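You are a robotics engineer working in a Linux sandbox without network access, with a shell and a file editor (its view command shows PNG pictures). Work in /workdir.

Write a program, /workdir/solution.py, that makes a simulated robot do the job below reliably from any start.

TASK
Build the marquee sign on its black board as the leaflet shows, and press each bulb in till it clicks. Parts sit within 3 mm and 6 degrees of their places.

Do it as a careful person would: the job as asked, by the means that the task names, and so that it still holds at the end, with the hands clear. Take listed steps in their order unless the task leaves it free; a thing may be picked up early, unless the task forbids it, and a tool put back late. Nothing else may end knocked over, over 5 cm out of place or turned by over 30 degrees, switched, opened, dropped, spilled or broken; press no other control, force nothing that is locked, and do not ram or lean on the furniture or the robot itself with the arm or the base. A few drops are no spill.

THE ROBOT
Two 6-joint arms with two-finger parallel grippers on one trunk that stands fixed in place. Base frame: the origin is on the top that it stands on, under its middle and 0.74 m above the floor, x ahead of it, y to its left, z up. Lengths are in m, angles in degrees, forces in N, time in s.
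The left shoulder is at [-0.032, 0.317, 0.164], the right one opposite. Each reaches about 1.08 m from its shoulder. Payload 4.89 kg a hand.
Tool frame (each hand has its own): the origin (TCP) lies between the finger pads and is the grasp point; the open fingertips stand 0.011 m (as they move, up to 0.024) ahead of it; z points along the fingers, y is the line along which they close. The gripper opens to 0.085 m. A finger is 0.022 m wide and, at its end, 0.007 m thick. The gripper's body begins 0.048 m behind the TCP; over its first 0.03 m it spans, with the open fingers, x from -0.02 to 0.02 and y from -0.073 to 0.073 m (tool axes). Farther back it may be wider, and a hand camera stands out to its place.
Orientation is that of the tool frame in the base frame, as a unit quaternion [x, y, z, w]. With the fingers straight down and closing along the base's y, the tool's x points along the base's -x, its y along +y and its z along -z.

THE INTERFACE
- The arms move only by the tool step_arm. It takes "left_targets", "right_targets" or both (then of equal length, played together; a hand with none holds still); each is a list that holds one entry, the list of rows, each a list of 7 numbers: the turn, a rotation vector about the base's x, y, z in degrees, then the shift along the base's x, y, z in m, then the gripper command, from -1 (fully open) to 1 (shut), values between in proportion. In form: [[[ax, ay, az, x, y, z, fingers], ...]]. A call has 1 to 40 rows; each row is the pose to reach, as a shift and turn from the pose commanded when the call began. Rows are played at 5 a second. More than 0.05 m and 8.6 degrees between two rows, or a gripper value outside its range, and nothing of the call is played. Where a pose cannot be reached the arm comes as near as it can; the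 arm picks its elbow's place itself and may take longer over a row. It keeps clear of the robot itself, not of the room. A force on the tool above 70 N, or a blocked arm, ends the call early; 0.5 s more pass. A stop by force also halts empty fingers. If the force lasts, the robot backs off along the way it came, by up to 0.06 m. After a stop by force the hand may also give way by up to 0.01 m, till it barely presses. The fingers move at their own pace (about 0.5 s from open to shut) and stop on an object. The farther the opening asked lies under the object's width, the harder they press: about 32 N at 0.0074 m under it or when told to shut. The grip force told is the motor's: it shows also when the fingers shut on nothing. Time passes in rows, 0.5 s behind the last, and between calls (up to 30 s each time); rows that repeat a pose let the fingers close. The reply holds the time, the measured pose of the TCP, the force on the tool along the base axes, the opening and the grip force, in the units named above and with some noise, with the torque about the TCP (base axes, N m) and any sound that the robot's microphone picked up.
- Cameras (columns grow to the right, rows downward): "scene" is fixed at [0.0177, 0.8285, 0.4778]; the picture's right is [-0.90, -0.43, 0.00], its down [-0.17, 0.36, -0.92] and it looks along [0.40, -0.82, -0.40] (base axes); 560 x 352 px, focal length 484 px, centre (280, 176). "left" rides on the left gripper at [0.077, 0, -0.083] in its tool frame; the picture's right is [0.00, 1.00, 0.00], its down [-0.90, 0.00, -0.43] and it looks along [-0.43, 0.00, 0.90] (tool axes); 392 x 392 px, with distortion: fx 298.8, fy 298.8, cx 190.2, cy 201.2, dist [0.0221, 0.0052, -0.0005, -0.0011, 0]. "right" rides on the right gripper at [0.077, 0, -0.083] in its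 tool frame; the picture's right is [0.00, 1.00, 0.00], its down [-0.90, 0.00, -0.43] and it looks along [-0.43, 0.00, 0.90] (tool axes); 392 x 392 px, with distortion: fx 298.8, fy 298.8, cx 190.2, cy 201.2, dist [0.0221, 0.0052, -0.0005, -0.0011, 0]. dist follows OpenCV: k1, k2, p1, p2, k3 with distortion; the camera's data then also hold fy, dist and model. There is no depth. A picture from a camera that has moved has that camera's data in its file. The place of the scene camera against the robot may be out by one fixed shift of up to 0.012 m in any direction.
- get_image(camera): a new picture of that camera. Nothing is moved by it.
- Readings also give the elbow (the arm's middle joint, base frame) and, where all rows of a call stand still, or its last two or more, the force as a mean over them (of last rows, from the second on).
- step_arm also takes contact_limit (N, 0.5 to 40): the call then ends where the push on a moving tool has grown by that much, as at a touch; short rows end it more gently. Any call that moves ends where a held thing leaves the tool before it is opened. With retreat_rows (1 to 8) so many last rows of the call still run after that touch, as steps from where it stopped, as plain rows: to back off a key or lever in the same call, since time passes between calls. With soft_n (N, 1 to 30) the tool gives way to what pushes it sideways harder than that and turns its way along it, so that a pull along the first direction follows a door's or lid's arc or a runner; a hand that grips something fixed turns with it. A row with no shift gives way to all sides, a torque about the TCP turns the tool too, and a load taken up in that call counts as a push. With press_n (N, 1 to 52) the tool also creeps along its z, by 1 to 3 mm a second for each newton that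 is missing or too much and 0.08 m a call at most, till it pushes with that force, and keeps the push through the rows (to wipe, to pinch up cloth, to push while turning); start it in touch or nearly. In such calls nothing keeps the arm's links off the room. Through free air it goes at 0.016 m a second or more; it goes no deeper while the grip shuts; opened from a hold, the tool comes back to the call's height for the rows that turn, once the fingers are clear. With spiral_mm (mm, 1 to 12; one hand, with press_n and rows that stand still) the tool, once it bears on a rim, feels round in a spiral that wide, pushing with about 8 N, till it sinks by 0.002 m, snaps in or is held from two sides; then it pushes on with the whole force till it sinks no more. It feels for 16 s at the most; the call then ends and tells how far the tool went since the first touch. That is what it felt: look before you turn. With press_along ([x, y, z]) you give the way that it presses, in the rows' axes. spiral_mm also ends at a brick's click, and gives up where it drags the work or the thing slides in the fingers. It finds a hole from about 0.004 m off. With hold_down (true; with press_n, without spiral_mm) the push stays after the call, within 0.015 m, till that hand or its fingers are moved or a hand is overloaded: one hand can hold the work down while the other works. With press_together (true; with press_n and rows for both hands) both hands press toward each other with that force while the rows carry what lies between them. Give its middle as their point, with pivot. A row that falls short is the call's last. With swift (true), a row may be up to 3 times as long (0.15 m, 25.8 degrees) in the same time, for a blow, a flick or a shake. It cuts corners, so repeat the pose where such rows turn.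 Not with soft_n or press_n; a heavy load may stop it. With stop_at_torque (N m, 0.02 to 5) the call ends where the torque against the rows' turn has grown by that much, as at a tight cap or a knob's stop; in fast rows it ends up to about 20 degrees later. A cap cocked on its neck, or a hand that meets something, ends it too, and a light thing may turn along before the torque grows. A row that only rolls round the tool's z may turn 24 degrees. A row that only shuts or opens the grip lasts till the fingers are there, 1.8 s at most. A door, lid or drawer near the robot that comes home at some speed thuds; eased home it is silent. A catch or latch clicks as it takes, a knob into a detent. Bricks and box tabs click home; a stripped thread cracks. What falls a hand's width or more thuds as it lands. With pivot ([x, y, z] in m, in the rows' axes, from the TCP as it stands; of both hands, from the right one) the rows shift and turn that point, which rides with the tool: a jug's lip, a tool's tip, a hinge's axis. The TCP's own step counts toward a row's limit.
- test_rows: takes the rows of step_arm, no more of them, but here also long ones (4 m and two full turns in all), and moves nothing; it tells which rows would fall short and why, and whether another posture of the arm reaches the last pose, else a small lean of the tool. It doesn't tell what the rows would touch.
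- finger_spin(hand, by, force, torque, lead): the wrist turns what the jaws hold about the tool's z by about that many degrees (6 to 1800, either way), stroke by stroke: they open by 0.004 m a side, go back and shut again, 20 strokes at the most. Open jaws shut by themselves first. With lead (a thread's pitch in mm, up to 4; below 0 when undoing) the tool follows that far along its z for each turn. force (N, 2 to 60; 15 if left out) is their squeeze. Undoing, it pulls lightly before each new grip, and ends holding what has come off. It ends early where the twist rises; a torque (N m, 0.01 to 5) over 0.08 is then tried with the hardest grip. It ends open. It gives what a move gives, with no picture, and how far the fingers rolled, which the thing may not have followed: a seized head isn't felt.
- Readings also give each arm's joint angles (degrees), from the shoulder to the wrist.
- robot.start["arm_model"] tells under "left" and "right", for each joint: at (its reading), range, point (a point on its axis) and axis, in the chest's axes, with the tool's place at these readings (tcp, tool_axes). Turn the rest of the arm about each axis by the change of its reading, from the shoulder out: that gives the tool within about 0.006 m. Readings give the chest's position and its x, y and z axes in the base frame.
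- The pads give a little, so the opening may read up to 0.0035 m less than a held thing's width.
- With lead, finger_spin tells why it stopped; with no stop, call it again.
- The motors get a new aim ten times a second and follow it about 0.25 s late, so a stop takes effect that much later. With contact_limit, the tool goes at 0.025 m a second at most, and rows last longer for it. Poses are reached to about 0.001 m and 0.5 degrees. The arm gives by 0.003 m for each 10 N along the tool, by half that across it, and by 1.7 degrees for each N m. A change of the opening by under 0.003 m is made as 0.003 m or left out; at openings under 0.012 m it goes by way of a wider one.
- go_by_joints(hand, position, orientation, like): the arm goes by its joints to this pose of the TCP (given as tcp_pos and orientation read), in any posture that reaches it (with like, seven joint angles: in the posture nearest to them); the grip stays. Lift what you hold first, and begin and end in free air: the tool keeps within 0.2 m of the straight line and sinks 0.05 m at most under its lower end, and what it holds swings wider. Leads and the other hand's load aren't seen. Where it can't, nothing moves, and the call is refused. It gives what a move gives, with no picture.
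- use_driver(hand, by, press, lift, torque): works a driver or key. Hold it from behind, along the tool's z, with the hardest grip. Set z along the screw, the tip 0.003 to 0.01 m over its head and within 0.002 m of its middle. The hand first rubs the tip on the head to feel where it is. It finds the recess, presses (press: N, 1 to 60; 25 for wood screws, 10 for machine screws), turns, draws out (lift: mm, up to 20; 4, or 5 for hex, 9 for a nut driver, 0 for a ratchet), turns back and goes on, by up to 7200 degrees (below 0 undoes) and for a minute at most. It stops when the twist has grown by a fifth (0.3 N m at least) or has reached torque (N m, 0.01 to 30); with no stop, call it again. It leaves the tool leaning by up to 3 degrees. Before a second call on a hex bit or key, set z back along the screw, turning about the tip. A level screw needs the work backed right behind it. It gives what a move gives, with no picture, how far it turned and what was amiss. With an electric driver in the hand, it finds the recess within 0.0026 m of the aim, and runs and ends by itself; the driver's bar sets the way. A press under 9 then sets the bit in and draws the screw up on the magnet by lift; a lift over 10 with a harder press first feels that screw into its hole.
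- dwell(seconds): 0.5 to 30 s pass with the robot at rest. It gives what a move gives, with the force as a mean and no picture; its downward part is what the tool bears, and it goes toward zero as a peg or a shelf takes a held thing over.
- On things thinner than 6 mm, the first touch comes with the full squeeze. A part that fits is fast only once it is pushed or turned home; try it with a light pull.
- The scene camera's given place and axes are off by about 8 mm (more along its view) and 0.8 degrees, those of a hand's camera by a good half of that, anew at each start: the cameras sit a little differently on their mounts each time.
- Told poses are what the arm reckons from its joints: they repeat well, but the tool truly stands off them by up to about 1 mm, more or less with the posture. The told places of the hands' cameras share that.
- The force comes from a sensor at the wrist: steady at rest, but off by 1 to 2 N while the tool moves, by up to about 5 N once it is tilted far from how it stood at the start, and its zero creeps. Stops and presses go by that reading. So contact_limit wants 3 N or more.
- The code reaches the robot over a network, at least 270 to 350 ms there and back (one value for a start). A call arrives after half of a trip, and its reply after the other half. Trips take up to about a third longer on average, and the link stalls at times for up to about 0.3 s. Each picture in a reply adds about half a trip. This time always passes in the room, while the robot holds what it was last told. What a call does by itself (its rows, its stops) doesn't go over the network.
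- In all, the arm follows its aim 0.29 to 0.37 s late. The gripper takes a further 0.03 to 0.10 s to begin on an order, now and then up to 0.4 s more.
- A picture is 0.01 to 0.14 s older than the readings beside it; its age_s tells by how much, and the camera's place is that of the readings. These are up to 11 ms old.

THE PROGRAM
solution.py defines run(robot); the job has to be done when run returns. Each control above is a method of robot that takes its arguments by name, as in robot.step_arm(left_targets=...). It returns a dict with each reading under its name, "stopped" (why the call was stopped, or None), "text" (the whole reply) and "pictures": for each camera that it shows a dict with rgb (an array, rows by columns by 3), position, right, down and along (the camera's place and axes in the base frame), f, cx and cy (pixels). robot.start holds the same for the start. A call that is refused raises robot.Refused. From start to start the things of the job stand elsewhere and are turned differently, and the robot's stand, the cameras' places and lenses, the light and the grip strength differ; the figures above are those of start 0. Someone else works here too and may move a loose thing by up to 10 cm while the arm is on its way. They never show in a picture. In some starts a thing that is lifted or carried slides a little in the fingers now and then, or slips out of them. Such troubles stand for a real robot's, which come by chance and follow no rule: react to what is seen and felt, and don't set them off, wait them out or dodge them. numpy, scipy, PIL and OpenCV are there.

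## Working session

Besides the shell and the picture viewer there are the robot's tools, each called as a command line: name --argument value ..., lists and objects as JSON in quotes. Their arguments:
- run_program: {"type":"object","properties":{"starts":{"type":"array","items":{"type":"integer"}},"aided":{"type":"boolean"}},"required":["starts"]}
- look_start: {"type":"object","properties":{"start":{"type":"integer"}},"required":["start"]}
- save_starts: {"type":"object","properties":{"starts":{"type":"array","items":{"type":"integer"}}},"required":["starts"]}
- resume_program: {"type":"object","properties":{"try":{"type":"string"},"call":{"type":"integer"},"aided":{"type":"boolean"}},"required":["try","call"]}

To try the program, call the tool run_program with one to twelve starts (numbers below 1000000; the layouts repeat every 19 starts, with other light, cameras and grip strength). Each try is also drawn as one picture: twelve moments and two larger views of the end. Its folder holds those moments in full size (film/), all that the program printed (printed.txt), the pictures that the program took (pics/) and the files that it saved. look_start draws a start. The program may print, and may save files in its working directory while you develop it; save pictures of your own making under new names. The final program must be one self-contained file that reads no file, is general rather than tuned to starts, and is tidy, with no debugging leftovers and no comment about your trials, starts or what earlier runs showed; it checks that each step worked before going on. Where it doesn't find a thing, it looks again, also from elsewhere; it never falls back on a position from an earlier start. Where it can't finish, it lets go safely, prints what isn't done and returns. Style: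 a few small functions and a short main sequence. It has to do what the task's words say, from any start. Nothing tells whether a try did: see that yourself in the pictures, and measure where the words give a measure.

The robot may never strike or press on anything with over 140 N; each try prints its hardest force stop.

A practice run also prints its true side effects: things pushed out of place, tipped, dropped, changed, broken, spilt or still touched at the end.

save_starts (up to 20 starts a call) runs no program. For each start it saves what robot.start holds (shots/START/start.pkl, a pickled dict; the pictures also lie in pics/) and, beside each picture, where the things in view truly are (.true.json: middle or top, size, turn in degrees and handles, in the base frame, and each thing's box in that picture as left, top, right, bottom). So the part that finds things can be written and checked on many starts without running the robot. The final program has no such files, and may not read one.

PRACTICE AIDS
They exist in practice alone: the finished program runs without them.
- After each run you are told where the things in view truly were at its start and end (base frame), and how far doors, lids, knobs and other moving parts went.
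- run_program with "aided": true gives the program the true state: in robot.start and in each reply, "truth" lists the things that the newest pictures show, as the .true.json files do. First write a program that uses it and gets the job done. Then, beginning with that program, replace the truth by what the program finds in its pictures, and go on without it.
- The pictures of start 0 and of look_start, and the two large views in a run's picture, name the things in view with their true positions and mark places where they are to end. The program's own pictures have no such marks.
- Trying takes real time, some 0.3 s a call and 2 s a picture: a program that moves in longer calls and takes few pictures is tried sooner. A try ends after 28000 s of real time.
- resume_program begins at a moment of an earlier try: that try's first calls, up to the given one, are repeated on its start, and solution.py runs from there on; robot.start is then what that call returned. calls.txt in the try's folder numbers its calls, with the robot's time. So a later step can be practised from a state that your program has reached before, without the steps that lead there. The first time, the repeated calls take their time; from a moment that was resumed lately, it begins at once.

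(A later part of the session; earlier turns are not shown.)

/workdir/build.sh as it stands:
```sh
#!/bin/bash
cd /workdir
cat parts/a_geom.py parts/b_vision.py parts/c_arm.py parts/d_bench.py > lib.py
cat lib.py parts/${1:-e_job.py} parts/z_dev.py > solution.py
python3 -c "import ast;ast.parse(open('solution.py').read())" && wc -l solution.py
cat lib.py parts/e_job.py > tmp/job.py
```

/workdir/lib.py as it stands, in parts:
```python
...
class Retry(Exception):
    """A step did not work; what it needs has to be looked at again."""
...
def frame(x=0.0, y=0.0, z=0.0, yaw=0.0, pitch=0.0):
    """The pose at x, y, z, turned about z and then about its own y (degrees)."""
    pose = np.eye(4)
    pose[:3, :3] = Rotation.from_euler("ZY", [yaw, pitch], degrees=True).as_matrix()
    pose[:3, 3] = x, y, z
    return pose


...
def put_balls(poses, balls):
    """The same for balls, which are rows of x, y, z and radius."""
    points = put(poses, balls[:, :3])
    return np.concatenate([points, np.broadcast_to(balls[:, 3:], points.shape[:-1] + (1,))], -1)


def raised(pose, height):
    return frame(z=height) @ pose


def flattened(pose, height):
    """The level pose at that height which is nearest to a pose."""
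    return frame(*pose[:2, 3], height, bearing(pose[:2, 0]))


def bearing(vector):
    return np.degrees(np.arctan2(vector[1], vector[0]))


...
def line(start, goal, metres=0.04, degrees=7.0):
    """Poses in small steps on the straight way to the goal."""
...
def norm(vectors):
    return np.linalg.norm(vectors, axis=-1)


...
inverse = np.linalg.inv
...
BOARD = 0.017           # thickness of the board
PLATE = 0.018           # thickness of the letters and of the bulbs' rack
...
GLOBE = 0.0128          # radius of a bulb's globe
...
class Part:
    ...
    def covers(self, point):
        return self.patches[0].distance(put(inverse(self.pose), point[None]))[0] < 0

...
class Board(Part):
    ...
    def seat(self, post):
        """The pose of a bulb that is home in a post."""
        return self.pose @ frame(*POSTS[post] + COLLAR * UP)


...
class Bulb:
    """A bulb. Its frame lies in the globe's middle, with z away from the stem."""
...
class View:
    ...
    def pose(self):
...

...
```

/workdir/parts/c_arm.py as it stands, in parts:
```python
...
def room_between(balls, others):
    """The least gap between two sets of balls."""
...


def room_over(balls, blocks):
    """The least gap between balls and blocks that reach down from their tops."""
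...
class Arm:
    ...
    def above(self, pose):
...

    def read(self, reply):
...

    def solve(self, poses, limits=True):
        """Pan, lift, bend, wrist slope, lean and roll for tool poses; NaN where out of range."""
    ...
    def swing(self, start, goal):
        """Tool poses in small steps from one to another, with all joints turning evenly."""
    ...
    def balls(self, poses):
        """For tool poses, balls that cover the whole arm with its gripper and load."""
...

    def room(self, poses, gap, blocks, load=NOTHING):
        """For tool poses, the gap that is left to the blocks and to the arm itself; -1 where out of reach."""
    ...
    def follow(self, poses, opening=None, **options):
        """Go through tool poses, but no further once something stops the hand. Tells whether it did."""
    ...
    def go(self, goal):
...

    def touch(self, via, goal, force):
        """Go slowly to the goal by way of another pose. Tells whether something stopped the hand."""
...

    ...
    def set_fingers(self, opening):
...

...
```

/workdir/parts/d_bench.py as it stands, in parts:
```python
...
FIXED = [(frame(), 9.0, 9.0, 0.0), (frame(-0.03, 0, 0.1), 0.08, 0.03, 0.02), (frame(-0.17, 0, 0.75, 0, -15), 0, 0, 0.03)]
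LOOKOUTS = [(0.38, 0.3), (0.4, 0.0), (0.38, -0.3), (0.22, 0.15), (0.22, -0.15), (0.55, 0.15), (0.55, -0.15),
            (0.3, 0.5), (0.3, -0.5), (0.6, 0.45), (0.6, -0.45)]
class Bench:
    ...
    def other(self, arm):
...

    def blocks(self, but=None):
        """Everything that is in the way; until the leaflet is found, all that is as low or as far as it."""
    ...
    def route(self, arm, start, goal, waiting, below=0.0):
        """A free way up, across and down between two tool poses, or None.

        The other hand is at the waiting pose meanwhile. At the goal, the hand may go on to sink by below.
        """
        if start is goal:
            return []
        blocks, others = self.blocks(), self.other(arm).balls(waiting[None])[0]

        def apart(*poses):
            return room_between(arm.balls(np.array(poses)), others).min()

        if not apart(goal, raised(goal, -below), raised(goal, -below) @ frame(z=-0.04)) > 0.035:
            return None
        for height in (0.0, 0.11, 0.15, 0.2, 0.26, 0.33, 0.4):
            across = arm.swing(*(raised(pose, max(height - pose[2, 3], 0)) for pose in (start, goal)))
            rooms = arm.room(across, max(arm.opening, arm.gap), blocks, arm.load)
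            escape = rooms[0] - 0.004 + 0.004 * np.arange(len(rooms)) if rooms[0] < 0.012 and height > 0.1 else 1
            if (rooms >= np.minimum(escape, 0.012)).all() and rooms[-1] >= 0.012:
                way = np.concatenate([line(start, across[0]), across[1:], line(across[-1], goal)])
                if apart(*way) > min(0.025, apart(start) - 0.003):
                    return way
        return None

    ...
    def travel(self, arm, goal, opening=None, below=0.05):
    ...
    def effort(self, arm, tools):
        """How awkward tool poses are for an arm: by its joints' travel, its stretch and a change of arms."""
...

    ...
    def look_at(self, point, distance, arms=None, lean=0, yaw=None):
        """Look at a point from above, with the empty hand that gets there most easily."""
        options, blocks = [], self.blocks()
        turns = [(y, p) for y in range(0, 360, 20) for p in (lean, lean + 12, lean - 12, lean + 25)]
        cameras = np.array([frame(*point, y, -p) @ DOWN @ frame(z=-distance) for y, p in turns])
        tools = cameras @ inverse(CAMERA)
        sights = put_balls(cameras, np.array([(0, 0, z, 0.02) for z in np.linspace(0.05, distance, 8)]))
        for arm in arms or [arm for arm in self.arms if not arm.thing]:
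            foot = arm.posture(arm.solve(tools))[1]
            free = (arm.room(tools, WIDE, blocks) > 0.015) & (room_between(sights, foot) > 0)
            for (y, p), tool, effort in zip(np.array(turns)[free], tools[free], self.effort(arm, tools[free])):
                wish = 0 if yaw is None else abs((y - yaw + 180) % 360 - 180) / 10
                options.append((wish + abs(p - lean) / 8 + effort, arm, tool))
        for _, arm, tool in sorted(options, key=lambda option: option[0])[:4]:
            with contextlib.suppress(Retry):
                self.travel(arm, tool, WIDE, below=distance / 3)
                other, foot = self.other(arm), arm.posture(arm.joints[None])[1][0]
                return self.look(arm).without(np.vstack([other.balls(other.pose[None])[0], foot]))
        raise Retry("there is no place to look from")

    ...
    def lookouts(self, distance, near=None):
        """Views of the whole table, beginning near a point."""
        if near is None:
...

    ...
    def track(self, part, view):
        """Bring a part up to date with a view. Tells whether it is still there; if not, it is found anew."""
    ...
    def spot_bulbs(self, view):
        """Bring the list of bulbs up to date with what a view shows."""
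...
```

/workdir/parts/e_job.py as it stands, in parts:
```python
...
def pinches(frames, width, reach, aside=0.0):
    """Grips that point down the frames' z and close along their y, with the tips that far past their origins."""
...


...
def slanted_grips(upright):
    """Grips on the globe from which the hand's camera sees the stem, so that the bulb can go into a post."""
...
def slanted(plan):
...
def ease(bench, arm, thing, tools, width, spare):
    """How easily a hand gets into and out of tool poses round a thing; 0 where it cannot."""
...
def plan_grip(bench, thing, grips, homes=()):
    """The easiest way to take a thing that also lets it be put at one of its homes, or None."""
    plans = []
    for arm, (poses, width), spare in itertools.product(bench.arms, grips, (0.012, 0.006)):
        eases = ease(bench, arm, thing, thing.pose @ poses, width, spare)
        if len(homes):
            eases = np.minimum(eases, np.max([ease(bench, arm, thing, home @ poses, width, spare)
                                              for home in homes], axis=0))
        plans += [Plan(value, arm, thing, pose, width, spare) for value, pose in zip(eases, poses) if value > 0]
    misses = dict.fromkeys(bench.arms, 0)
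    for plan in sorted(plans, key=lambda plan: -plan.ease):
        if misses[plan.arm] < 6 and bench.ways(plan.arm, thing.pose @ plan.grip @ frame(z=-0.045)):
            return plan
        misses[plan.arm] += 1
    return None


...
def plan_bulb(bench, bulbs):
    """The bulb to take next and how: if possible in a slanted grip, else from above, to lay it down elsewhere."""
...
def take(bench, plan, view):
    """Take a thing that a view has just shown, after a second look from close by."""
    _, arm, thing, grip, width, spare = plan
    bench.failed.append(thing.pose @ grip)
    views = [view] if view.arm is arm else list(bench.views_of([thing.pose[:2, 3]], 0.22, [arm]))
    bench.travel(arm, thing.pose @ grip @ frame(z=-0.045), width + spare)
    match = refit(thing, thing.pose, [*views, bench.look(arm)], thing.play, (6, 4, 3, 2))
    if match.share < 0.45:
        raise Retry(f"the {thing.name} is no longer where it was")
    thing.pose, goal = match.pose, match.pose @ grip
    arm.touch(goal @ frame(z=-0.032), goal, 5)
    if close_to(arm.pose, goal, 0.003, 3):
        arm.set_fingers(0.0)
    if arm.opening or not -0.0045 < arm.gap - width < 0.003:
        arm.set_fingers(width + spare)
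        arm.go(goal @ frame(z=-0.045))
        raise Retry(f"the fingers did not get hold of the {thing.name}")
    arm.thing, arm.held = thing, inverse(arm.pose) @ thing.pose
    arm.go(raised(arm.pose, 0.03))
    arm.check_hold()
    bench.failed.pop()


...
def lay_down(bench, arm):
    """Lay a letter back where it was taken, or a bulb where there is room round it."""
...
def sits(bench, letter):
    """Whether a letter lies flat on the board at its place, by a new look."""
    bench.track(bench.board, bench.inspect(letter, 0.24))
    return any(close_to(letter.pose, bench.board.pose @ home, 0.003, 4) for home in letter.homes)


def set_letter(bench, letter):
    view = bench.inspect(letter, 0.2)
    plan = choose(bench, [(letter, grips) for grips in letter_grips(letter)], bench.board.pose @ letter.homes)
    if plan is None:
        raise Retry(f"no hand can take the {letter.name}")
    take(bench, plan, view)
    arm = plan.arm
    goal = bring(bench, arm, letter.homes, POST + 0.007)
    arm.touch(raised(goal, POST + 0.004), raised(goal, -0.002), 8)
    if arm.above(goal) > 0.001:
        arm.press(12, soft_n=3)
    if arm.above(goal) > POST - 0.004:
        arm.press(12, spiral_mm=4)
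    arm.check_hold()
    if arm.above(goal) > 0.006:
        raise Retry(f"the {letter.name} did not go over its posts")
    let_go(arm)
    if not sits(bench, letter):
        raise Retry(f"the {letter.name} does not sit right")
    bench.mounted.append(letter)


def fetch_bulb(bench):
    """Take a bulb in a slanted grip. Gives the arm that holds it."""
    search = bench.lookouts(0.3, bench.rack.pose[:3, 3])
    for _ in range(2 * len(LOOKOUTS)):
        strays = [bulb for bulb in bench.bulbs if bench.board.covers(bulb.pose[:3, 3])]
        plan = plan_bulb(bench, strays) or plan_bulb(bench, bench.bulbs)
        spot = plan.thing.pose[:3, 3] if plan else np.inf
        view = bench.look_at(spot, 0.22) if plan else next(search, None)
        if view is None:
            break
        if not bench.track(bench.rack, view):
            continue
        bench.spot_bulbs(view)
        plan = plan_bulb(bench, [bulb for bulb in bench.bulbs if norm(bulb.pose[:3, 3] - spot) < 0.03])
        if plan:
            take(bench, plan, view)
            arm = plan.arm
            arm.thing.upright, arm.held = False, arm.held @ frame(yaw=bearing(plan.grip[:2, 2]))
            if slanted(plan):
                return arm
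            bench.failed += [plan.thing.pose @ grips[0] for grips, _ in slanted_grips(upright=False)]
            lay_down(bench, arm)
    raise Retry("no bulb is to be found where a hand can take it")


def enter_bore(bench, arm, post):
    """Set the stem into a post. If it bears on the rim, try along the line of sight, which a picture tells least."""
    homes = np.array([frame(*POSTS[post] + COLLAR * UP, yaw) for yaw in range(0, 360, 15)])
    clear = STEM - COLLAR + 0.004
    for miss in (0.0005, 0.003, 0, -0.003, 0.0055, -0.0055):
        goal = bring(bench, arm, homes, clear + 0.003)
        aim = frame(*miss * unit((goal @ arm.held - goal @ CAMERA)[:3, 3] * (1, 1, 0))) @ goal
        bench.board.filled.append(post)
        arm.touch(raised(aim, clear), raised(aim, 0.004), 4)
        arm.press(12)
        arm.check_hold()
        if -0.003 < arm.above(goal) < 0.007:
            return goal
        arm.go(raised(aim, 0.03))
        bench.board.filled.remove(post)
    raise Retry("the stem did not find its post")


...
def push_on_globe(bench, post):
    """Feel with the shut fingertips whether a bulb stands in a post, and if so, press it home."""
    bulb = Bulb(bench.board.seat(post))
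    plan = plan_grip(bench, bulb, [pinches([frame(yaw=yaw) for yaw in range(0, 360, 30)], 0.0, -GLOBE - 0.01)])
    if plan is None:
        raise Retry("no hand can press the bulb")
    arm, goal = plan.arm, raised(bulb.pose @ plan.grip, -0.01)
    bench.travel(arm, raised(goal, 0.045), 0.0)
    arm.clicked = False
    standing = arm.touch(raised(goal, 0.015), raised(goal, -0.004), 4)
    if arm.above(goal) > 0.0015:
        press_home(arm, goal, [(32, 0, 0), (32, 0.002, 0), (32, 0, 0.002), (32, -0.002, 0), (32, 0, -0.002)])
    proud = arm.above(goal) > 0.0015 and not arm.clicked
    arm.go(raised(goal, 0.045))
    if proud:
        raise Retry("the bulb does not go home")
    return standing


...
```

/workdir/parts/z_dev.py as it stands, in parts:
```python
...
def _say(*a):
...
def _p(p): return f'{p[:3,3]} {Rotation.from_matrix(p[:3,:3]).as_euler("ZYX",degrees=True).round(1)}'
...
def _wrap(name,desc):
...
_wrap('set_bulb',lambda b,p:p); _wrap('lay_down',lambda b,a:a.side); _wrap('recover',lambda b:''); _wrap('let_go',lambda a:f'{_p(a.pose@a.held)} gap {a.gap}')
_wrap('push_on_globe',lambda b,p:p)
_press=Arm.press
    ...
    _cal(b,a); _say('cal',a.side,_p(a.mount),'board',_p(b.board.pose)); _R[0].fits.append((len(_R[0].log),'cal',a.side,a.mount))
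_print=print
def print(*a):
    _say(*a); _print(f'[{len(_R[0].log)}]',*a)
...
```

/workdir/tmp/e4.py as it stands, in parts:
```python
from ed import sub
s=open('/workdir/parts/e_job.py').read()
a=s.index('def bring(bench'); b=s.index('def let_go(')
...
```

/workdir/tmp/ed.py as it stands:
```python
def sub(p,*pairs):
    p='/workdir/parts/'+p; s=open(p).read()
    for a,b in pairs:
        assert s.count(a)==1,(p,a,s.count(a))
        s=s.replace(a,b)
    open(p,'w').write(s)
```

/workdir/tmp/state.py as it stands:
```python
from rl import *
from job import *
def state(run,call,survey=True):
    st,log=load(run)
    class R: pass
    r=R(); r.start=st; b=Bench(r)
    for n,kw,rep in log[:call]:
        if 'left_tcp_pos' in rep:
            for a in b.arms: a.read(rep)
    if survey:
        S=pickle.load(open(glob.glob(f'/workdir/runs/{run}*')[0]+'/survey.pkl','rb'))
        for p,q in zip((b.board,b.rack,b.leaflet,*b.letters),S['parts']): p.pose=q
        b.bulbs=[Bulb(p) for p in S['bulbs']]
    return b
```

```bash
cd /workdir/tmp && cat > e5.py <<'EOF'
from ed import sub
s=open('/workdir/parts/e_job.py').read()
a=s.index('def fetch_bulb('); b=s.index('def enter_bore(')
s=s[:a]+'''def feel_globe(bench, bulb, frames):
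    """Set the shut fingertips on top of a bulb. Gives the arm, its pose on the globe and whether it felt that."""
    plan = plan_grip(bench, bulb, [pinches(inverse(bulb.pose) @ frames, 0.0, -GLOBE - 0.01)])
    if plan is None:
        raise Retry("no hand can reach the bulb")
    arm, goal = plan.arm, raised(bulb.pose @ plan.grip, -0.01)
    bench.travel(arm, raised(goal, 0.045), 0.0)
    return arm, goal, arm.touch(raised(goal, 0.015), raised(goal, -0.004), 4)


def roll_out(bench, bulb):
    """Roll a bulb away from what it lies against."""
    sides = [frame(*bulb.pose[:3, 3], bearing(bulb.pose[:2, 1]) + yaw) for yaw in (0, 180)]
    beside = bench.blocks(but=bulb)[1:]
    side = max(sides, key=lambda side: room_over(put_balls(side @ frame(0.012), Bulb.balls[:1]), beside))
    arm, goal, felt = feel_globe(bench, bulb, np.array([side @ frame(-0.006, yaw=yaw) for yaw in (0, 180)]))
    if felt:
        arm.follow(line(arm.pose, frame(*0.026 * side[:3, 0]) @ arm.pose, 0.003), press_n=4, press_along=[0, 0, -1])
    arm.go(raised(arm.pose, 0.045))
    bench.failed.clear()


def next_bulb(bench):
    """Choose a bulb and look at it from close by. Gives the plan to take it, and the view."""
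    search = bench.lookouts(0.3, bench.rack.pose[:3, 3])
    for _ in range(2 * len(LOOKOUTS)):
        strays = [bulb for bulb in bench.bulbs if bench.board.covers(bulb.pose[:3, 3])]
        plan = plan_bulb(bench, strays) or plan_bulb(bench, bench.bulbs)
        spot = next((bulb.pose[:3, 3] for bulb in ([plan.thing] if plan else bench.bulbs)), None)
        view = next(search, None) if spot is None else bench.look_at(spot, 0.22)
        if view is None:
            break
        if bench.track(bench.rack, view):
            bench.spot_bulbs(view)
            near = [bulb for bulb in bench.bulbs if spot is not None and norm(bulb.pose[:3, 3] - spot) < 0.03]
            stuck = near and (not plan or sum(norm(tool[:3, 3] - spot) < 0.03 for tool in bench.failed) > 1)
            if stuck and not near[0].upright:
                roll_out(bench, near[0])
                bench.spot_bulbs(bench.look_at(spot, 0.22))
            elif plan := plan_bulb(bench, near):
                return plan, view
    raise Retry("no bulb is to be found where a hand can take it")


def fetch_bulb(bench):
    """Take a bulb in a slanted grip, if need be after laying it down in the open. Gives the arm that holds it."""
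    for _ in range(5):
        plan, view = next_bulb(bench)
        take(bench, plan, view)
        arm, bulb = plan.arm, plan.thing
        bulb.upright, arm.held = False, arm.held @ frame(yaw=bearing(plan.grip[:2, 2]))
        if slanted(plan):
            return arm
        bench.failed += [bulb.pose @ grips[0] for grips, _ in slanted_grips(upright=False)]
        lay_down(bench, arm)
    raise Retry("no bulb lies so that it can be taken for the sign")


'''+s[b:]
a=s.index('    bulb = Bulb(bench.board.seat(post))'); b=s.index('    if arm.above(goal) > 0.0015:')
s=s[:a]+'''    bulb = Bulb(bench.board.seat(post))
    arm, goal, standing = feel_globe(bench, bulb, np.array([bulb.pose @ frame(yaw=yaw) for yaw in range(0, 360, 30)]))
    arm.clicked = False
'''+s[b:]
open('/workdir/parts/e_job.py','w').write(s)
sub('e_job.py',('misses[plan.arm] < 6','misses[plan.arm] < 12'))
sub('d_bench.py',
('''            for (y, p), tool, effort in zip(np.array(turns)[free], tools[free], self.effort(arm, tools[free])):
                wish = 0 if yaw is None else abs((y - yaw + 180) % 360 - 180) / 10
                options.append((wish + abs(p - lean) / 8 + effort, arm, tool))
        for _, arm, tool in sorted(options, key=lambda option: option[0])[:4]:
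''','''            costs = np.where(free, wishes + self.effort(arm, tools), np.inf)
            options += [(costs[best], arm, tools[best]) for best in np.argsort(costs)[:6] if free[best]]
        for _, arm, tool in sorted(options, key=lambda option: option[0]):
'''),
('''        cameras = np.array([frame(*point, y, -p)''','''        wishes = [abs(p - lean) / 8 + (0 if yaw is None else abs((y - yaw + 180) % 360 - 180) / 10) for y, p in turns]
        cameras = np.array([frame(*point, y, -p)'''))
sub('z_dev.py',("_wrap('push_on_globe',lambda b,p:p)","_wrap('push_on_globe',lambda b,p:p); _wrap('roll_out',lambda b,u:_p(u.pose))"))
EOF
python3 e5.py && cd .. && ./build.sh; python3 --version
```

```text
1373 solution.py
Python 3.13.15
```

```bash
cd /workdir/tmp && cat > e6.py <<'EOF'
from ed import sub
s=open('/workdir/parts/e_job.py').read()
a=s.index('def next_bulb('); b=s.index('def fetch_bulb(')
s=s[:a]+'''def next_bulb(bench):
    """Choose a bulb and look at it from close by. Gives the plan to take it, and the view."""
    search = bench.lookouts(0.3, bench.rack.pose[:3, 3])
    for _ in range(2 * len(LOOKOUTS)):
        if not bench.bulbs:
            view = next(search, None)
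            if view is None:
                break
            if bench.track(bench.rack, view):
                bench.spot_bulbs(view)
            continue
        strays = [bulb for bulb in bench.bulbs if bench.board.covers(bulb.pose[:3, 3])]
        rough = plan_bulb(bench, strays) or plan_bulb(bench, bench.bulbs)
        spot = (rough.thing if rough else bench.bulbs[0]).pose[:3, 3]
        view = bench.look_at(spot, 0.22)
        if bench.track(bench.rack, view):
            bench.spot_bulbs(view)
            near = [bulb for bulb in bench.bulbs if norm(bulb.pose[:3, 3] - spot) < 0.025]
            plan = plan_bulb(bench, near)
            stuck = not (plan or rough) or sum(norm(tool[:3, 3] - spot) < 0.025 for tool in bench.failed) > 1
            if stuck and near and not near[0].upright:
                roll_out(bench, near[0])
            elif plan:
                return plan, view
    raise Retry("no bulb is to be found where a hand can take it")


'''+s[b:]
open('/workdir/parts/e_job.py','w').write(s)
EOF
python3 e6.py && cd .. && ./build.sh
```

```text
1378 solution.py
```

run_program --starts '[101,114,115,116,117,118]' --aided true

```text
start 101: the program ran to its end; ended at 1093 s after 399 calls; force stops 0; side effects: none; picture: runs/017_start101/film.png
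truly, at the start (base frame, m): marquee board middle [0.3, 0.044, 0.019], turned 167.0 degrees; marquee letter middle [0.399, 0.342, 0.021], turned 94.0 degrees; marquee letter middle [0.422, 0.5, 0.021], turned -84.0 degrees; globe bulb middle [0.228, -0.115, 0.011], turned 92.0 degrees; globe bulb middle [0.288, -0.117, 0.011], turned 45.0 degrees; globe bulb middle [0.264, -0.292, 0.027], turned -90.0 degrees; globe bulb middle [0.322, -0.176, 0.027], turned -90.0 degrees; globe bulb middle [0.322, -0.234, 0.027], turned -90.0 degrees; globe bulb middle [0.21, -0.35, 0.011], turned 87.0 degrees; globe bulb middle [0.481, -0.286, 0.011], turned 165.0 degrees; globe bulb middle [0.438, -0.118, 0.011], turned -99.0 degrees; globe bulb middle [0.349, -0.364, 0.011], turned 142.0 degrees; globe bulb middle [0.534, -0.2, 0.011], turned -53.0 degrees; globe bulb middle [0.347, -0.122, 0.011], turned 58.0 degrees; globe bulb middle [0.483, -0.328, 0.011], turned 13.0 degrees; marquee leaflet middle [0.606, 0.096, 0.133], turned -91.0 degrees
truly, at the end (base frame, m): marquee board middle [0.301, 0.044, 0.019], turned 167.0 degrees; marquee letter middle [0.408, 0.019, 0.026], turned 167.0 degrees; marquee letter middle [0.301, 0.045, 0.026], turned -13.0 degrees; marquee letter middle [0.193, 0.068, 0.026], turned 167.0 degrees; globe bulb middle [0.226, 0.061, 0.046], turned 78.0 degrees; globe bulb middle [0.183, 0.021, 0.046], turned -26.0 degrees; globe bulb middle [0.43, -0.034, 0.046], turned -54.0 degrees; globe bulb middle [0.451, 0.058, 0.046], turned -63.0 degrees; globe bulb middle [0.369, 0.001, 0.047], turned -94.0 degrees; globe bulb middle [0.311, 0.091, 0.046], turned 122.0 degrees; globe bulb middle [0.161, 0.076, 0.046], turned 137.0 degrees; globe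 bulb middle [0.29, -0.003, 0.046], turned -178.0 degrees; globe bulb middle [0.381, 0.053, 0.046], turned -28.0 degrees; globe bulb middle [0.204, 0.116, 0.046], turned 92.0 degrees; marquee parts board middle [0.305, 0.406, 0.006], turned -78.0 degrees; marquee fittings board middle [0.35, -0.234, 0.009], turned -90.0 degrees
[55] Trouble: there is no room to put the purple letter.
[359] Trouble: the fingers did not get hold of the bulb.
[396] The sign is built.
cpu 122 calls 399 pics 98

start 114: the program ran to its end; ended at 873 s after 317 calls; force stops 0; side effects: none; picture: runs/017_start114/film.png
truly, at the start (base frame, m): marquee board middle [0.279, -0.029, 0.019], turned -123.0 degrees; marquee letter middle [0.429, 0.253, 0.021], turned -92.0 degrees; marquee letter middle [0.2, 0.309, 0.019], turned -15.0 degrees; marquee letter middle [0.505, 0.388, 0.021], turned 72.0 degrees; globe bulb middle [0.245, -0.274, 0.027], turned -89.0 degrees; globe bulb middle [0.246, -0.332, 0.027], turned -89.0 degrees; globe bulb middle [0.303, -0.273, 0.027], turned -89.0 degrees; globe bulb middle [0.304, -0.331, 0.027], turned -89.0 degrees; globe bulb middle [0.361, -0.273, 0.027], turned -89.0 degrees; globe bulb middle [0.362, -0.331, 0.027], turned -89.0 degrees; globe bulb middle [0.362, -0.389, 0.027], turned -89.0 degrees; globe bulb middle [0.419, -0.272, 0.027], turned -89.0 degrees; globe bulb middle [0.487, -0.249, 0.011], turned -167.0 degrees; globe bulb middle [0.42, -0.388, 0.027], turned -89.0 degrees; marquee leaflet middle [0.618, -0.046, 0.133], turned -90.0 degrees
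truly, at the end (base frame, m): marquee board middle [0.279, -0.029, 0.019], turned -123.0 degrees; marquee letter middle [0.339, 0.063, 0.026], turned -123.0 degrees; marquee letter middle [0.278, -0.029, 0.026], turned -123.0 degrees; marquee letter middle [0.219, -0.122, 0.026], turned 57.0 degrees; globe bulb middle [0.238, -0.093, 0.046], turned -77.0 degrees; globe bulb middle [0.238, -0.003, 0.046], turned -82.0 degrees; globe bulb middle [0.396, 0.066, 0.046], turned -19.0 degrees; globe bulb middle [0.32, -0.055, 0.046], turned -46.0 degrees; globe bulb middle [0.297, 0.05, 0.046], turned -43.0 degrees; globe bulb middle [0.343, 0.021, 0.046], turned -37.0 degrees; globe bulb middle [0.261, -0.057, 0.046], turned -73.0 degrees; globe bulb middle [0.179, -0.095, 0.046], turned -87.0 degrees; globe bulb middle [0.317, 0.117, 0.046], turned -22.0 degrees; globe bulb middle [0.297, -0.001, 0.046], turned -46.0 degrees; globe bulb middle [0.202, -0.15, 0.046], turned 177.0 degrees; globe bulb middle [0.26, -0.148, 0.046], turned -84.0 degrees
[313] The sign is built.
cpu 57 calls 317 pics 80

start 115: the program ran to its end; ended at 924 s after 344 calls; force stops 0; side effects: none; picture: runs/017_start115/film.png
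truly, at the start (base frame, m): marquee board middle [0.233, -0.022, 0.019], turned -101.0 degrees; marquee letter middle [0.434, 0.153, 0.017], turned 179.0 degrees; marquee letter middle [0.221, 0.281, 0.021], turned -159.0 degrees; globe bulb middle [0.559, -0.279, 0.011], turned 154.0 degrees; globe bulb middle [0.222, -0.277, 0.011], turned -10.0 degrees; globe bulb middle [0.264, -0.392, 0.027], turned -90.0 degrees; globe bulb middle [0.448, -0.215, 0.011], turned -169.0 degrees; globe bulb middle [0.506, -0.35, 0.011], turned 157.0 degrees; globe bulb middle [0.322, -0.392, 0.027], turned -90.0 degrees; globe bulb middle [0.38, -0.276, 0.027], turned -90.0 degrees; globe bulb middle [0.38, -0.334, 0.027], turned -90.0 degrees; globe bulb middle [0.38, -0.392, 0.027], turned -90.0 degrees; globe bulb middle [0.438, -0.276, 0.027], turned -90.0 degrees; globe bulb middle [0.321, -0.276, 0.027], turned 26.0 degrees; globe bulb middle [0.48, -0.419, 0.011], turned 168.0 degrees; marquee leaflet middle [0.62, 0.006, 0.133], turned -91.0 degrees
truly, at the end (base frame, m): marquee board middle [0.233, -0.022, 0.019], turned -101.0 degrees; marquee letter middle [0.255, 0.086, 0.026], turned -101.0 degrees; marquee letter middle [0.233, -0.022, 0.026], turned 78.0 degrees; marquee letter middle [0.212, -0.13, 0.026], turned 79.0 degrees; globe bulb middle [0.26, -0.139, 0.046], turned -161.0 degrees; globe bulb middle [0.164, -0.12, 0.046], turned 21.0 degrees; globe bulb middle [0.307, 0.11, 0.046], turned -3.0 degrees; globe bulb middle [0.227, -0.055, 0.046], turned 139.0 degrees; globe bulb middle [0.218, -0.097, 0.046], turned -102.0 degrees; globe bulb middle [0.24, 0.011, 0.046], turned -65.0 degrees; globe bulb middle [0.281, -0.031, 0.046], turned -31.0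 degrees; globe bulb middle [0.222, 0.059, 0.046], turned -72.0 degrees; globe bulb middle [0.215, 0.128, 0.046], turned -65.0 degrees; globe bulb middle [0.186, -0.012, 0.046], turned -23.0 degrees; globe bulb middle [0.275, 0.048, 0.046], turned 74.0 degrees; globe bulb middle [0.205, -0.162, 0.046], turned -10.0 degrees
[342] The sign is built.
cpu 76 calls 344 pics 88

start 116: the program ran to its end; ended at 987 s after 381 calls; force stops 0; side effects: none; picture: runs/017_start116/film.png
truly, at the start (base frame, m): marquee board middle [0.281, 0.115, 0.019], turned -7.0 degrees; marquee letter middle [0.407, 0.354, 0.021], turned 94.0 degrees; marquee letter middle [0.247, 0.451, 0.021], turned 13.0 degrees; marquee letter middle [0.451, 0.514, 0.021], turned -156.0 degrees; globe bulb middle [0.22, -0.106, 0.011], turned -32.0 degrees; globe bulb middle [0.332, -0.045, 0.011], turned 96.0 degrees; globe bulb middle [0.264, -0.242, 0.027], turned -90.0 degrees; globe bulb middle [0.472, -0.073, 0.011], turned -119.0 degrees; globe bulb middle [0.291, -0.079, 0.011], turned -130.0 degrees; globe bulb middle [0.322, -0.242, 0.027], turned -90.0 degrees; globe bulb middle [0.22, -0.062, 0.011], turned 178.0 degrees; globe bulb middle [0.407, -0.05, 0.011], turned -137.0 degrees; globe bulb middle [0.38, -0.242, 0.027], turned -90.0 degrees; globe bulb middle [0.438, -0.126, 0.027], turned -90.0 degrees; globe bulb middle [0.482, -0.167, 0.011], turned 156.0 degrees; globe bulb middle [0.438, -0.242, 0.027], turned -90.0 degrees
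truly, at the end (base frame, m): marquee board middle [0.281, 0.115, 0.019], turned -7.0 degrees; marquee letter middle [0.172, 0.127, 0.026], turned -7.0 degrees; marquee letter middle [0.281, 0.115, 0.026], turned -7.0 degrees; marquee letter middle [0.391, 0.102, 0.026], turned 173.0 degrees; globe bulb middle [0.385, 0.054, 0.046], turned 97.0 degrees; globe bulb middle [0.286, 0.163, 0.046], turned 111.0 degrees; globe bulb middle [0.314, 0.111, 0.046], turned 174.0 degrees; globe bulb middle [0.396, 0.15, 0.046], turned 175.0 degrees; globe bulb middle [0.275, 0.066, 0.046], turned 174.0 degrees; globe bulb middle [0.357, 0.106, 0.047], turned -141.0 degrees; globe bulb middle [0.248, 0.119, 0.046], turned -77.0 degrees; globe bulb middle [0.423, 0.098, 0.046], turned -98.0 degrees; marquee parts board middle [0.347, 0.462, 0.006], turned -89.0 degrees
[42] Trouble: the orange letter does not sit right.
[62] Trouble: the orange letter does not sit right.
[379] The sign is built.
cpu 107 calls 381 pics 102

start 117: the program ran to its end; ended at 994 s after 389 calls; force stops 0; side effects: none; picture: runs/017_start117/film.png
truly, at the start (base frame, m): marquee board middle [0.391, -0.015, 0.019], turned -92.0 degrees; marquee letter middle [0.295, 0.276, 0.021], turned 112.0 degrees; marquee letter middle [0.127, 0.246, 0.016], turned -1.0 degrees; marquee letter middle [0.374, 0.412, 0.021], turned -90.0 degrees; globe bulb middle [0.492, -0.292, 0.011], turned -157.0 degrees; globe bulb middle [0.264, -0.392, 0.027], turned -90.0 degrees; globe bulb middle [0.322, -0.276, 0.027], turned -90.0 degrees; globe bulb middle [0.489, -0.229, 0.011], turned -85.0 degrees; globe bulb middle [0.322, -0.392, 0.027], turned -90.0 degrees; globe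 bulb middle [0.273, -0.221, 0.011], turned 51.0 degrees; globe bulb middle [0.288, -0.461, 0.011], turned 88.0 degrees; globe bulb middle [0.423, -0.22, 0.011], turned 46.0 degrees; globe bulb middle [0.438, -0.334, 0.027], turned -90.0 degrees; globe bulb middle [0.438, -0.392, 0.027], turned -90.0 degrees; marquee leaflet middle [0.614, 0.01, 0.133], turned -90.0 degrees; marquee fittings board middle [0.351, -0.334, 0.009], turned -90.0 degrees
truly, at the end (base frame, m): marquee board middle [0.391, -0.013, 0.019], turned -92.0 degrees; marquee letter middle [0.394, 0.096, 0.026], turned -92.0 degrees; marquee letter middle [0.392, -0.014, 0.026], turned -91.0 degrees; marquee letter middle [0.389, -0.123, 0.026], turned 89.0 degrees; globe bulb middle [0.34, -0.122, 0.046], turned 106.0 degrees; globe bulb middle [0.389, -0.09, 0.046], turned 133.0 degrees; globe bulb middle [0.442, 0.129, 0.046], turned -8.0 degrees; globe bulb middle [0.44, -0.015, 0.046], turned 93.0 degrees; globe bulb middle [0.437, -0.125, 0.046], turned 59.0 degrees; globe bulb middle [0.387, -0.157, 0.046], turned 103.0 degrees; globe bulb middle [0.392, 0.02, 0.046], turned 180.0 degrees; globe bulb middle [0.42, 0.062, 0.046], turned -6.0 degrees; marquee fittings board middle [0.351, -0.334, 0.009], turned -90.0 degrees; marquee parts board middle [0.299, 0.309, 0.006], turned -87.0 degrees
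[367] Trouble: the fingers did not get hold of the bulb.
[387] The sign is built.
cpu 89 calls 389 pics 103

start 118: the program ran to its end; ended at 1159 s after 423 calls; force stops 0; side effects: none; picture: runs/017_start118/film.png
truly, at the start (base frame, m): marquee board middle [0.269, -0.063, 0.019], turned 175.0 degrees; marquee letter middle [0.387, 0.208, 0.021], turned 147.0 degrees; marquee letter middle [0.203, 0.244, 0.021], turned 74.0 degrees; marquee letter middle [0.295, 0.37, 0.021], turned -85.0 degrees; globe bulb middle [0.264, -0.276, 0.027], turned -90.0 degrees; globe bulb middle [0.264, -0.334, 0.027], turned -90.0 degrees; globe bulb middle [0.34, -0.477, 0.011], turned -150.0 degrees; globe bulb middle [0.221, -0.223, 0.011], turned -58.0 degrees; globe bulb middle [0.419, -0.221, 0.011], turned 58.0 degrees; globe bulb middle [0.322, -0.392, 0.027], turned -90.0 degrees; globe bulb middle [0.38, -0.276, 0.027], turned -90.0 degrees; globe bulb middle [0.38, -0.334, 0.027], turned -90.0 degrees; globe bulb middle [0.38, -0.392, 0.027], turned -90.0 degrees; globe bulb middle [0.302, -0.214, 0.011], turned 58.0 degrees; globe bulb middle [0.481, -0.382, 0.011], turned 163.0 degrees; globe bulb middle [0.435, -0.438, 0.011], turned -68.0 degrees
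truly, at the end (base frame, m): marquee board middle [0.269, -0.063, 0.019], turned 175.0 degrees; marquee letter middle [0.378, -0.072, 0.026], turned 175.0 degrees; marquee letter middle [0.269, -0.063, 0.026], turned 176.0 degrees; marquee letter middle [0.16, -0.053, 0.026], turned 175.0 degrees; globe bulb middle [0.408, -0.121, 0.047], turned -87.0 degrees; globe bulb middle [0.273, -0.014, 0.046], turned 146.0 degrees; globe bulb middle [0.236, -0.06, 0.046], turned 55.0 degrees; globe bulb middle [0.193, -0.056, 0.046], turned 115.0 degrees; globe bulb middle [0.343, -0.096, 0.046], turned -29.0 degrees; globe bulb middle [0.303, -0.066, 0.046], turned -159.0 degrees; globe bulb middle [0.265, -0.111, 0.046], turned -86.0 degrees; globe bulb middle [0.156, -0.102, 0.046], turned 100.0 degrees; globe bulb middle [0.126, -0.051, 0.046], turned -68.0 degrees; globe bulb middle [0.164, -0.005, 0.046], turned -99.0 degrees; marquee fittings board middle [0.351, -0.334, 0.009], turned -90.0 degrees; marquee parts board middle [0.347, 0.301, 0.006], turned -91.0 degrees
[383] Trouble: the fingers did not get hold of the bulb.
[420] The sign is built.
cpu 126 calls 423 pics 105
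```

```bash
cd /workdir && f(){ echo "== $1"; awk -F'[][]' -v a=$2 -v b=$3 '$2>=a && $2<=b' runs/017_start$1/trace.txt | grep -v "look_past board\|track rack"| cut -c1-160; }; f 116 27 75; f 101 42 72; f 101 345 390;  f 117 355 380; f 118 370 410
```

```text
== 116
[28]    track orange letter share 0.84 n 218 moved [-0.  -0.1  0.4] [-1.   1.1  0. ]
[28] take orange letter left ease 0.0059 w 0.0250 sp 0.012 at [0.4068 0.3541 0.0282] [94.1  1.2 -0.1] known 10
[30]    take orange letter share 0.81 n 160 moved [ 0.  -0.2  0.5] [0.8 0.3 0. ]
[35]    look_past orange letter share 0.66 n 111 moved [ 0.1 -0.3  0.5] [-0.1 -0.   0.2]
[37]    look_past orange letter share 0.76 n 111 moved [-0.  -0.  -0.2] [ 0.1  0.2 -0.2]
[38] let_go [0.1714 0.1268 0.0339] [-7.1  0.2 -0.1] gap 0.0248
[42]    track orange letter share 0.63 n 218 moved [ 0.6 -0.3  1.1] [-0.   4.1  0. ]
[42]    track board share 0.99 n 414 moved [-0.3 -0.5 -0.1] [ 0.  0. -0.]
[42] Trouble: the orange letter does not sit right.
[42] recover 
[44]    track board share 0.98 n 633 moved [-0.3  0.2 -0. ] [0.  0.1 0. ]
[48]    track orange letter share 0.71 n 218 moved [-0.2  0.6 -0.9] [-1.2 -2.9  0.4]
[48] take orange letter left ease 0.0058 w 0.0250 sp 0.012 at [0.1716 0.127  0.034 ] [-6.8  1.5 -1.4] known 13
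[50]    take orange letter share 0.82 n 161 moved [-0.3 -0.3  0.4] [ 1.1 -0.9 -0.1]
[55]    look_past orange letter share 0.70 n 112 moved [ 0.3  0.3 -0.5] [ 0.2 -0.5  0.1]
[57]    look_past orange letter share 0.67 n 111 moved [ 0.1 -0.  -0.1] [-0.1  0.1 -0. ]
[58] let_go [0.1716 0.1265 0.0341] [-6.8  0.2 -0.1] gap 0.0248
[62]    track orange letter share 0.66 n 218 moved [ 0.2 -0.   0.8] [-0.4  4.3 -0. ]
[62]    track board share 0.99 n 413 moved [ 0.1 -0.2 -0.4] [ 0.   0.  -0.1]
[62] Trouble: the orange letter does not sit right.
[62] recover 
[64]    track board share 0.98 n 633 moved [-0.1  0.5  0.1] [0.  0.1 0. ]
[68]    track orange letter share 0.70 n 218 moved [ 0.1  0.3 -0.4] [-0.1 -2.9  0.3]
[68] take orange letter left ease 0.0059 w 0.0250 sp 0.012 at [0.1718 0.1268 0.0344] [-6.7  1.6 -0.7] known 13
[70]    take orange letter share 0.79 n 162 moved [-0.3  0.  -0. ] [ 0.5 -0.8 -0. ]
[75]    look_past orange letter share 0.61 n 111 moved [-0.2 -0.5 -0.6] [ 0.  -0.5  0.1]
== 101
[42]    track orange letter share 0.57 n 218 moved [-0.1  0.4  2.8] [-1.5  0.4 -0.2]
[42]    track board share 0.99 n 421 moved [-0.3 -0.2  0.2] [ 0. -0. -0.]
[44]    track purple letter share 0.93 n 191 moved [ 0.8 -0.7  2.3] [ 0.6 -1.2  0.1]
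[44] take purple letter right ease 0.0038 w 0.0290 sp 0.012 at [0.2196 0.4343 0.0283] [20.  -0.4  0.4] known 8
[52]    take purple letter share 0.94 n 162 moved [ 1.1 -1.6  0.9] [-0.8  0.4 -0.4]
[55] Trouble: there is no room to put the purple letter.
[55] recover 
[56] lay_down right
[58] let_go [0.2208 0.4328 0.0291] [19.7  0.2 -0.3] gap 0.0289
[62]    track board share 0.99 n 586 moved [ 0.4 -1.1 -0.2] [ 0.   0.  -0.4]
[66]    track purple letter share 0.99 n 191 moved [-0.6 -0.  -1.5] [ 0.9 -0.9 -0.3]
[66] take purple letter right ease 0.0048 w 0.0290 sp 0.012 at [0.2202 0.4328 0.0277] [19.3 -1.   0.2] known 12
[68]    take purple letter share 0.88 n 154 moved [-0.2  0.4  1.1] [-1.1  0.6  0. ]
== 101
[345]    look_past bulb share 0.80 n 55 moved [-0.1  0.3 -0.3] [ 0.  -0.2  0. ]
[347]    look_past bulb share 0.84 n 55 moved [-0.6  0.   0.2] [ 1.3 -0.   0. ]
[349]    press 12  from 10.7 to 4.4 lateral [0.1 0.6] gap 0.0251 clicked False
[350]    stop:  | heard snap
[350]    press 19  from 4.4 to -0.2 lateral [-0.  -0.2] gap 0.0251 clicked True
[350] let_go [0.2035 0.1163 0.0548] [ 2.3 -0.3  0.4] gap 0.0251
[352] set_bulb 11
[354] take bulb left ease 0.0036 w 0.0430 sp 0.012 at [ 0.4826 -0.2775  0.0123] [81.4 82.   0. ] known 1
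[356]    take bulb share 0.52 n 70 moved [ 0.   0.2 -1. ] [ 0.5  0.9 -7. ]
[359] Trouble: the fingers did not get hold of the bulb.
[359] recover 
[361]    track board share 0.96 n 257 moved [ 0.  -0.5  0.3] [ 0. -0. -0.]
[363] set_bulb 11
[365] roll_out [ 0.482  -0.2772  0.012 ] [74.9 82.  -0. ]
[371] take bulb left ease 0.0046 w 0.0250 sp 0.012 at [ 0.4965 -0.2837  0.0121] [65.1 82.  -0. ] known 1
[373]    take bulb share 0.67 n 70 moved [-0.2 -0.1 -0.2] [ 0.1 -0.2  0.8]
[376] lay_down left
[378] let_go [ 0.2926 -0.2047  0.0287] [30.  82.1  0.1] gap 0.0248
[382] take bulb left ease 0.0046 w 0.0256 sp 0.012 at [ 0.2922 -0.2037  0.0301] [29.7 82.   0. ] known 1
[384]    take bulb share 0.86 n 72 moved [ 0.2  0.  -0.1] [ 0.2 -0.2 -0.2]
[389]    look_past bulb share 0.79 n 55 moved [-0.8  1.1 -0.7] [-0.3  0.  -0. ]
== 117
[356]    press 12  from 10.2 to 3.7 lateral [-0.4  0.3] gap 0.0253 clicked False
[357]    stop:  | heard snap
[357]    press 19  from 3.7 to -0.6 lateral [0.3 0.1] gap 0.0253 clicked True
[357] let_go [ 0.3393 -0.1239  0.0543] [12.8 -0.1  0.1] gap 0.0253
[359] set_bulb 11
[361] take bulb right ease 0.0055 w 0.0390 sp 0.012 at [ 0.4295 -0.2276  0.012 ] [-43.5  82.    0. ] known 1
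[363]    take bulb share 0.81 n 70 moved [ 0.1 -0.1 -0.3] [-1.1 -1.3 -0.5]
[367] Trouble: the fingers did not get hold of the bulb.
[367] recover 
[369]    track board share 0.96 n 281 moved [0.9 0.7 0. ] [-0.  -0.   0.5]
[371] set_bulb 11
[373] take bulb right ease 0.0034 w 0.0256 sp 0.012 at [ 0.4248 -0.2216  0.012 ] [-95.5  82.    0. ] known 1
[375]    take bulb share 0.87 n 73 moved [ 0.2 -0.1 -0.1] [-0.2 -0.  -0.2]
[380]    look_past bulb share 0.89 n 56 moved [-0.7 -0.7 -3.1] [ 0.4  0.  -0. ]
== 118
[371]    look_past bulb share 0.98 n 55 moved [0.2 0.1 0. ] [ 0.1 -0.2 -0. ]
[373]    press 12  from 8.6 to 3.6 lateral [0.2 0. ] gap 0.0252 clicked False
[374]    stop:  | heard snap
[374]    press 19  from 3.6 to -0.4 lateral [0.2 0.1] gap 0.0252 clicked True
[374] let_go [ 0.1641 -0.0055  0.0546] [100.   -0.6  -0.1] gap 0.0252
[376] set_bulb 11
[378] take bulb right ease 0.0035 w 0.0430 sp 0.012 at [ 0.4835 -0.3741  0.0121] [80.6 82.  -0. ] known 1
[380]    take bulb share 0.53 n 70 moved [0.1 0.2 0. ] [ 0.2  1.1 -7.9]
[383] Trouble: the fingers did not get hold of the bulb.
[383] recover 
[385]    track board share 0.95 n 265 moved [0.3 0.  0.2] [ 0.  -0.  -0.1]
[387] set_bulb 11
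[389] roll_out [ 0.4837 -0.374   0.0121] [73.9 82.  -0. ]
[395] take bulb right ease 0.0050 w 0.0250 sp 0.012 at [ 0.4987 -0.3792  0.0121] [65. 82. -0.] known 1
[397]    take bulb share 0.77 n 69 moved [-0.1  0.2 -1.2] [ 6.7 -3.3  1.4]
[400] lay_down right
[402] let_go [ 0.4096 -0.3049  0.029 ] [60.5 82.2  0.5] gap 0.0248
[406] take bulb right ease 0.0047 w 0.0256 sp 0.012 at [ 0.4087 -0.3068  0.0299] [58.2 82.  -0. ] known 1
[408]    take bulb share 0.95 n 73 moved [-0.   0.1 -0.1] [ 0.1 -0.1  0. ]
```

```bash
cd /workdir/tmp && cat > t2.py <<'EOF'
from state import *
b=state('017_start101',55)
L=b.letters[1]; b.mounted=[b.letters[0]]; b.letters[0].pose=b.board.pose@b.letters[0].homes[0]
L.pose=frame(0.2208,0.4328,0.0277,19.6)
arm=b.arms[1]; o=b.arms[0]
arm.thing=L; arm.held=inverse(arm.pose)@raised(L.pose,0.03); arm.opening=0
for a in b.arms: print(a.side,a.pose[:3,3],np.degrees(a.joints).round())
tools=b.board.pose@L.homes@inverse(arm.held)
print(ease(b,arm,L,tools,arm.gap,0.01))
others=o.balls(o.pose[None])[0]
for t in tools:
  goal=raised(t,0.05); print('goal',np.degrees(arm.solve(goal[None])).round())
  for height in (0.0, 0.11, 0.15, 0.2, 0.26):
    across = arm.swing(*(raised(pose, max(height - pose[2, 3], 0)) for pose in (arm.pose, goal)))
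    way = np.concatenate([line(arm.pose, across[0]), across[1:], line(across[-1], goal)])
    print(height,(arm.room(across,arm.gap,b.blocks(),arm.load)*1e3).round()[:12],(room_between(arm.balls(way),others)*1e3).round()[:10])
print(room_between(arm.balls(arm.pose[None]),others))
EOF
python3 t2.py
```

```text
left [-0.3278  0.6556  0.329 ] [-166.   -8.  100.   90.    0.    0.]
right [0.2551 0.436  0.0692] [ 63.  51.  66.  70.  20. -43.]
[0.0039 0.    ]
goal [[ 56.  26.  93. 116. -10. 162.]]
0.0 [34. 30. 27. 24. 21. 17. 14. 11.  8.  5.  3.  1.] [40. 43. 47. 50. 53. 56. 59. 61. 63. 64.]
0.11 [55. 58. 61. 62. 58. 54. 50. 46. 42. 38. 35. 32.] [39. 41. 44. 47. 50. 53. 56. 59. 61. 63.]
0.15 [82. 85. 87. 90. 92. 94. 90. 86. 82. 79. 75. 72.] [39. 34. 21. 27. 33. 40. 47. 55. 59. 60.]
0.2 [ 87.  89.  91.  93.  95.  97.  99. 101. 103. 105. 107. 107.] [40. 28. 17. 16. 22. 28. 35. 42. 51. 58.]
0.26 [ 90.  92.  94.  96.  97. 100. 102. 104. 106. 108. 109. 107.] [40. 23. 15. 22. 35. 40. 45. 51. 58. 66.]
goal [[ 35.   9. 134.  69.  18. -38.]]
0.0 [34. 42. 49. 55. 60. 64. 66. 54. 35. 32. 30. 26.] [ 40.  57.  76.  98. 122. 147. 172. 197. 221. 246.]
0.11 [55. 72. 85. 88. 91. 93. 88. 72. 56. 51. 46. 41.] [ 39.  41.  56.  76.  99. 123. 148. 173. 197. 222.]
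0.15 [ 82.  99. 102. 102. 102. 102. 102. 102. 101.  96.  90.  82.] [ 39.  34.  21.  50.  75.  98. 122. 147. 171. 196.]
0.2 [ 87. 103. 102. 102. 102. 102. 102. 102. 101. 101. 101. 101.] [ 40.  28.  17.  16.  48.  75.  98. 122. 147. 172.]
0.26 [ 90. 103. 102. 102. 102. 102. 102. 102. 101. 101. 101. 101.] [ 40.  23.  15.  22.  35.  69.  91. 115. 138. 162.]
[0.0401]
```

```bash
cd /workdir/tmp && cat > e7.py <<'EOF'
from ed import sub
sub('e_job.py',
('home, 0.003, 4) for home','home, 0.004, 7) for home'),
('''    bench.mounted.append(letter)
''','''    letter.pose = flattened(letter.pose, BOARD + PLATE)
    bench.mounted.append(letter)
'''),
('''    thing.pose, goal = match.pose, match.pose @ grip
''','''    thing.pose, goal = match.pose, match.pose @ grip
    if arm.room(goal[None], width + spare, bench.blocks(but=thing))[0] < 0.0003:
        raise Retry(f"there is no room for the fingers round the {thing.name}")
'''))
sub('d_bench.py',
('''        for height in (0.0, 0.11, 0.15, 0.2, 0.26, 0.33, 0.4):
            across = arm.swing(*(raised(pose, max(height - pose[2, 3], 0)) for pose in (start, goal)))
''','''        for first, last in HEIGHTS:
            across = arm.swing(raised(start, max(first - start[2, 3], 0)), raised(goal, max(last - goal[2, 3], 0)))
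'''),
('if rooms[0] < 0.012 and height > 0.1 else 1','if rooms[0] < 0.012 and first > 0.1 else 1'),
('''LOOKOUTS = [''','''# The heights at which a way across may begin and end, in the order in which they are tried.
HEIGHTS = [(z, z) for z in (0.0, 0.11, 0.15, 0.2, 0.26, 0.33, 0.4)] + [(0.11, 0.26), (0.26, 0.11)]
LOOKOUTS = ['''))
s=open('/workdir/parts/z_dev.py').read()
s=s.replace("_print=print\n",'''_DROPS={}
_N=[0]
_travel=Bench.travel
def _tr(s,arm,goal,opening=None,below=0.05):
    if arm.thing and sys._getframe(1).f_code.co_name=='bring':
        _N[0]+=1; f=_DROPS.get(_N[0])
        if f is not None:
            ways=s.ways(arm,goal,below); s.active=arm
            arm.follow(ways[0]); s.other(arm).follow(ways[1]); arm.follow(ways[2][:int(f*len(ways[2]))])
            _say('DROP',arm.thing.name,_p(arm.pose@arm.held)); arm.set_fingers(0.05); arm.set_fingers(0.0)
            raise Retry('test drop')
    return _travel(s,arm,goal,opening,below)
Bench.travel=_tr
_print=print
''')
open('/workdir/parts/z_dev.py','w').write(s)
EOF
python3 e7.py && cd .. && sed -i 's/^_DROPS=.*/_DROPS={1:0.0,3:0.55,5:1.0,7:0.0,9:0.5,11:0.8,13:1.0}/' parts/z_dev.py && ./build.sh
```

```text
1396 solution.py
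```

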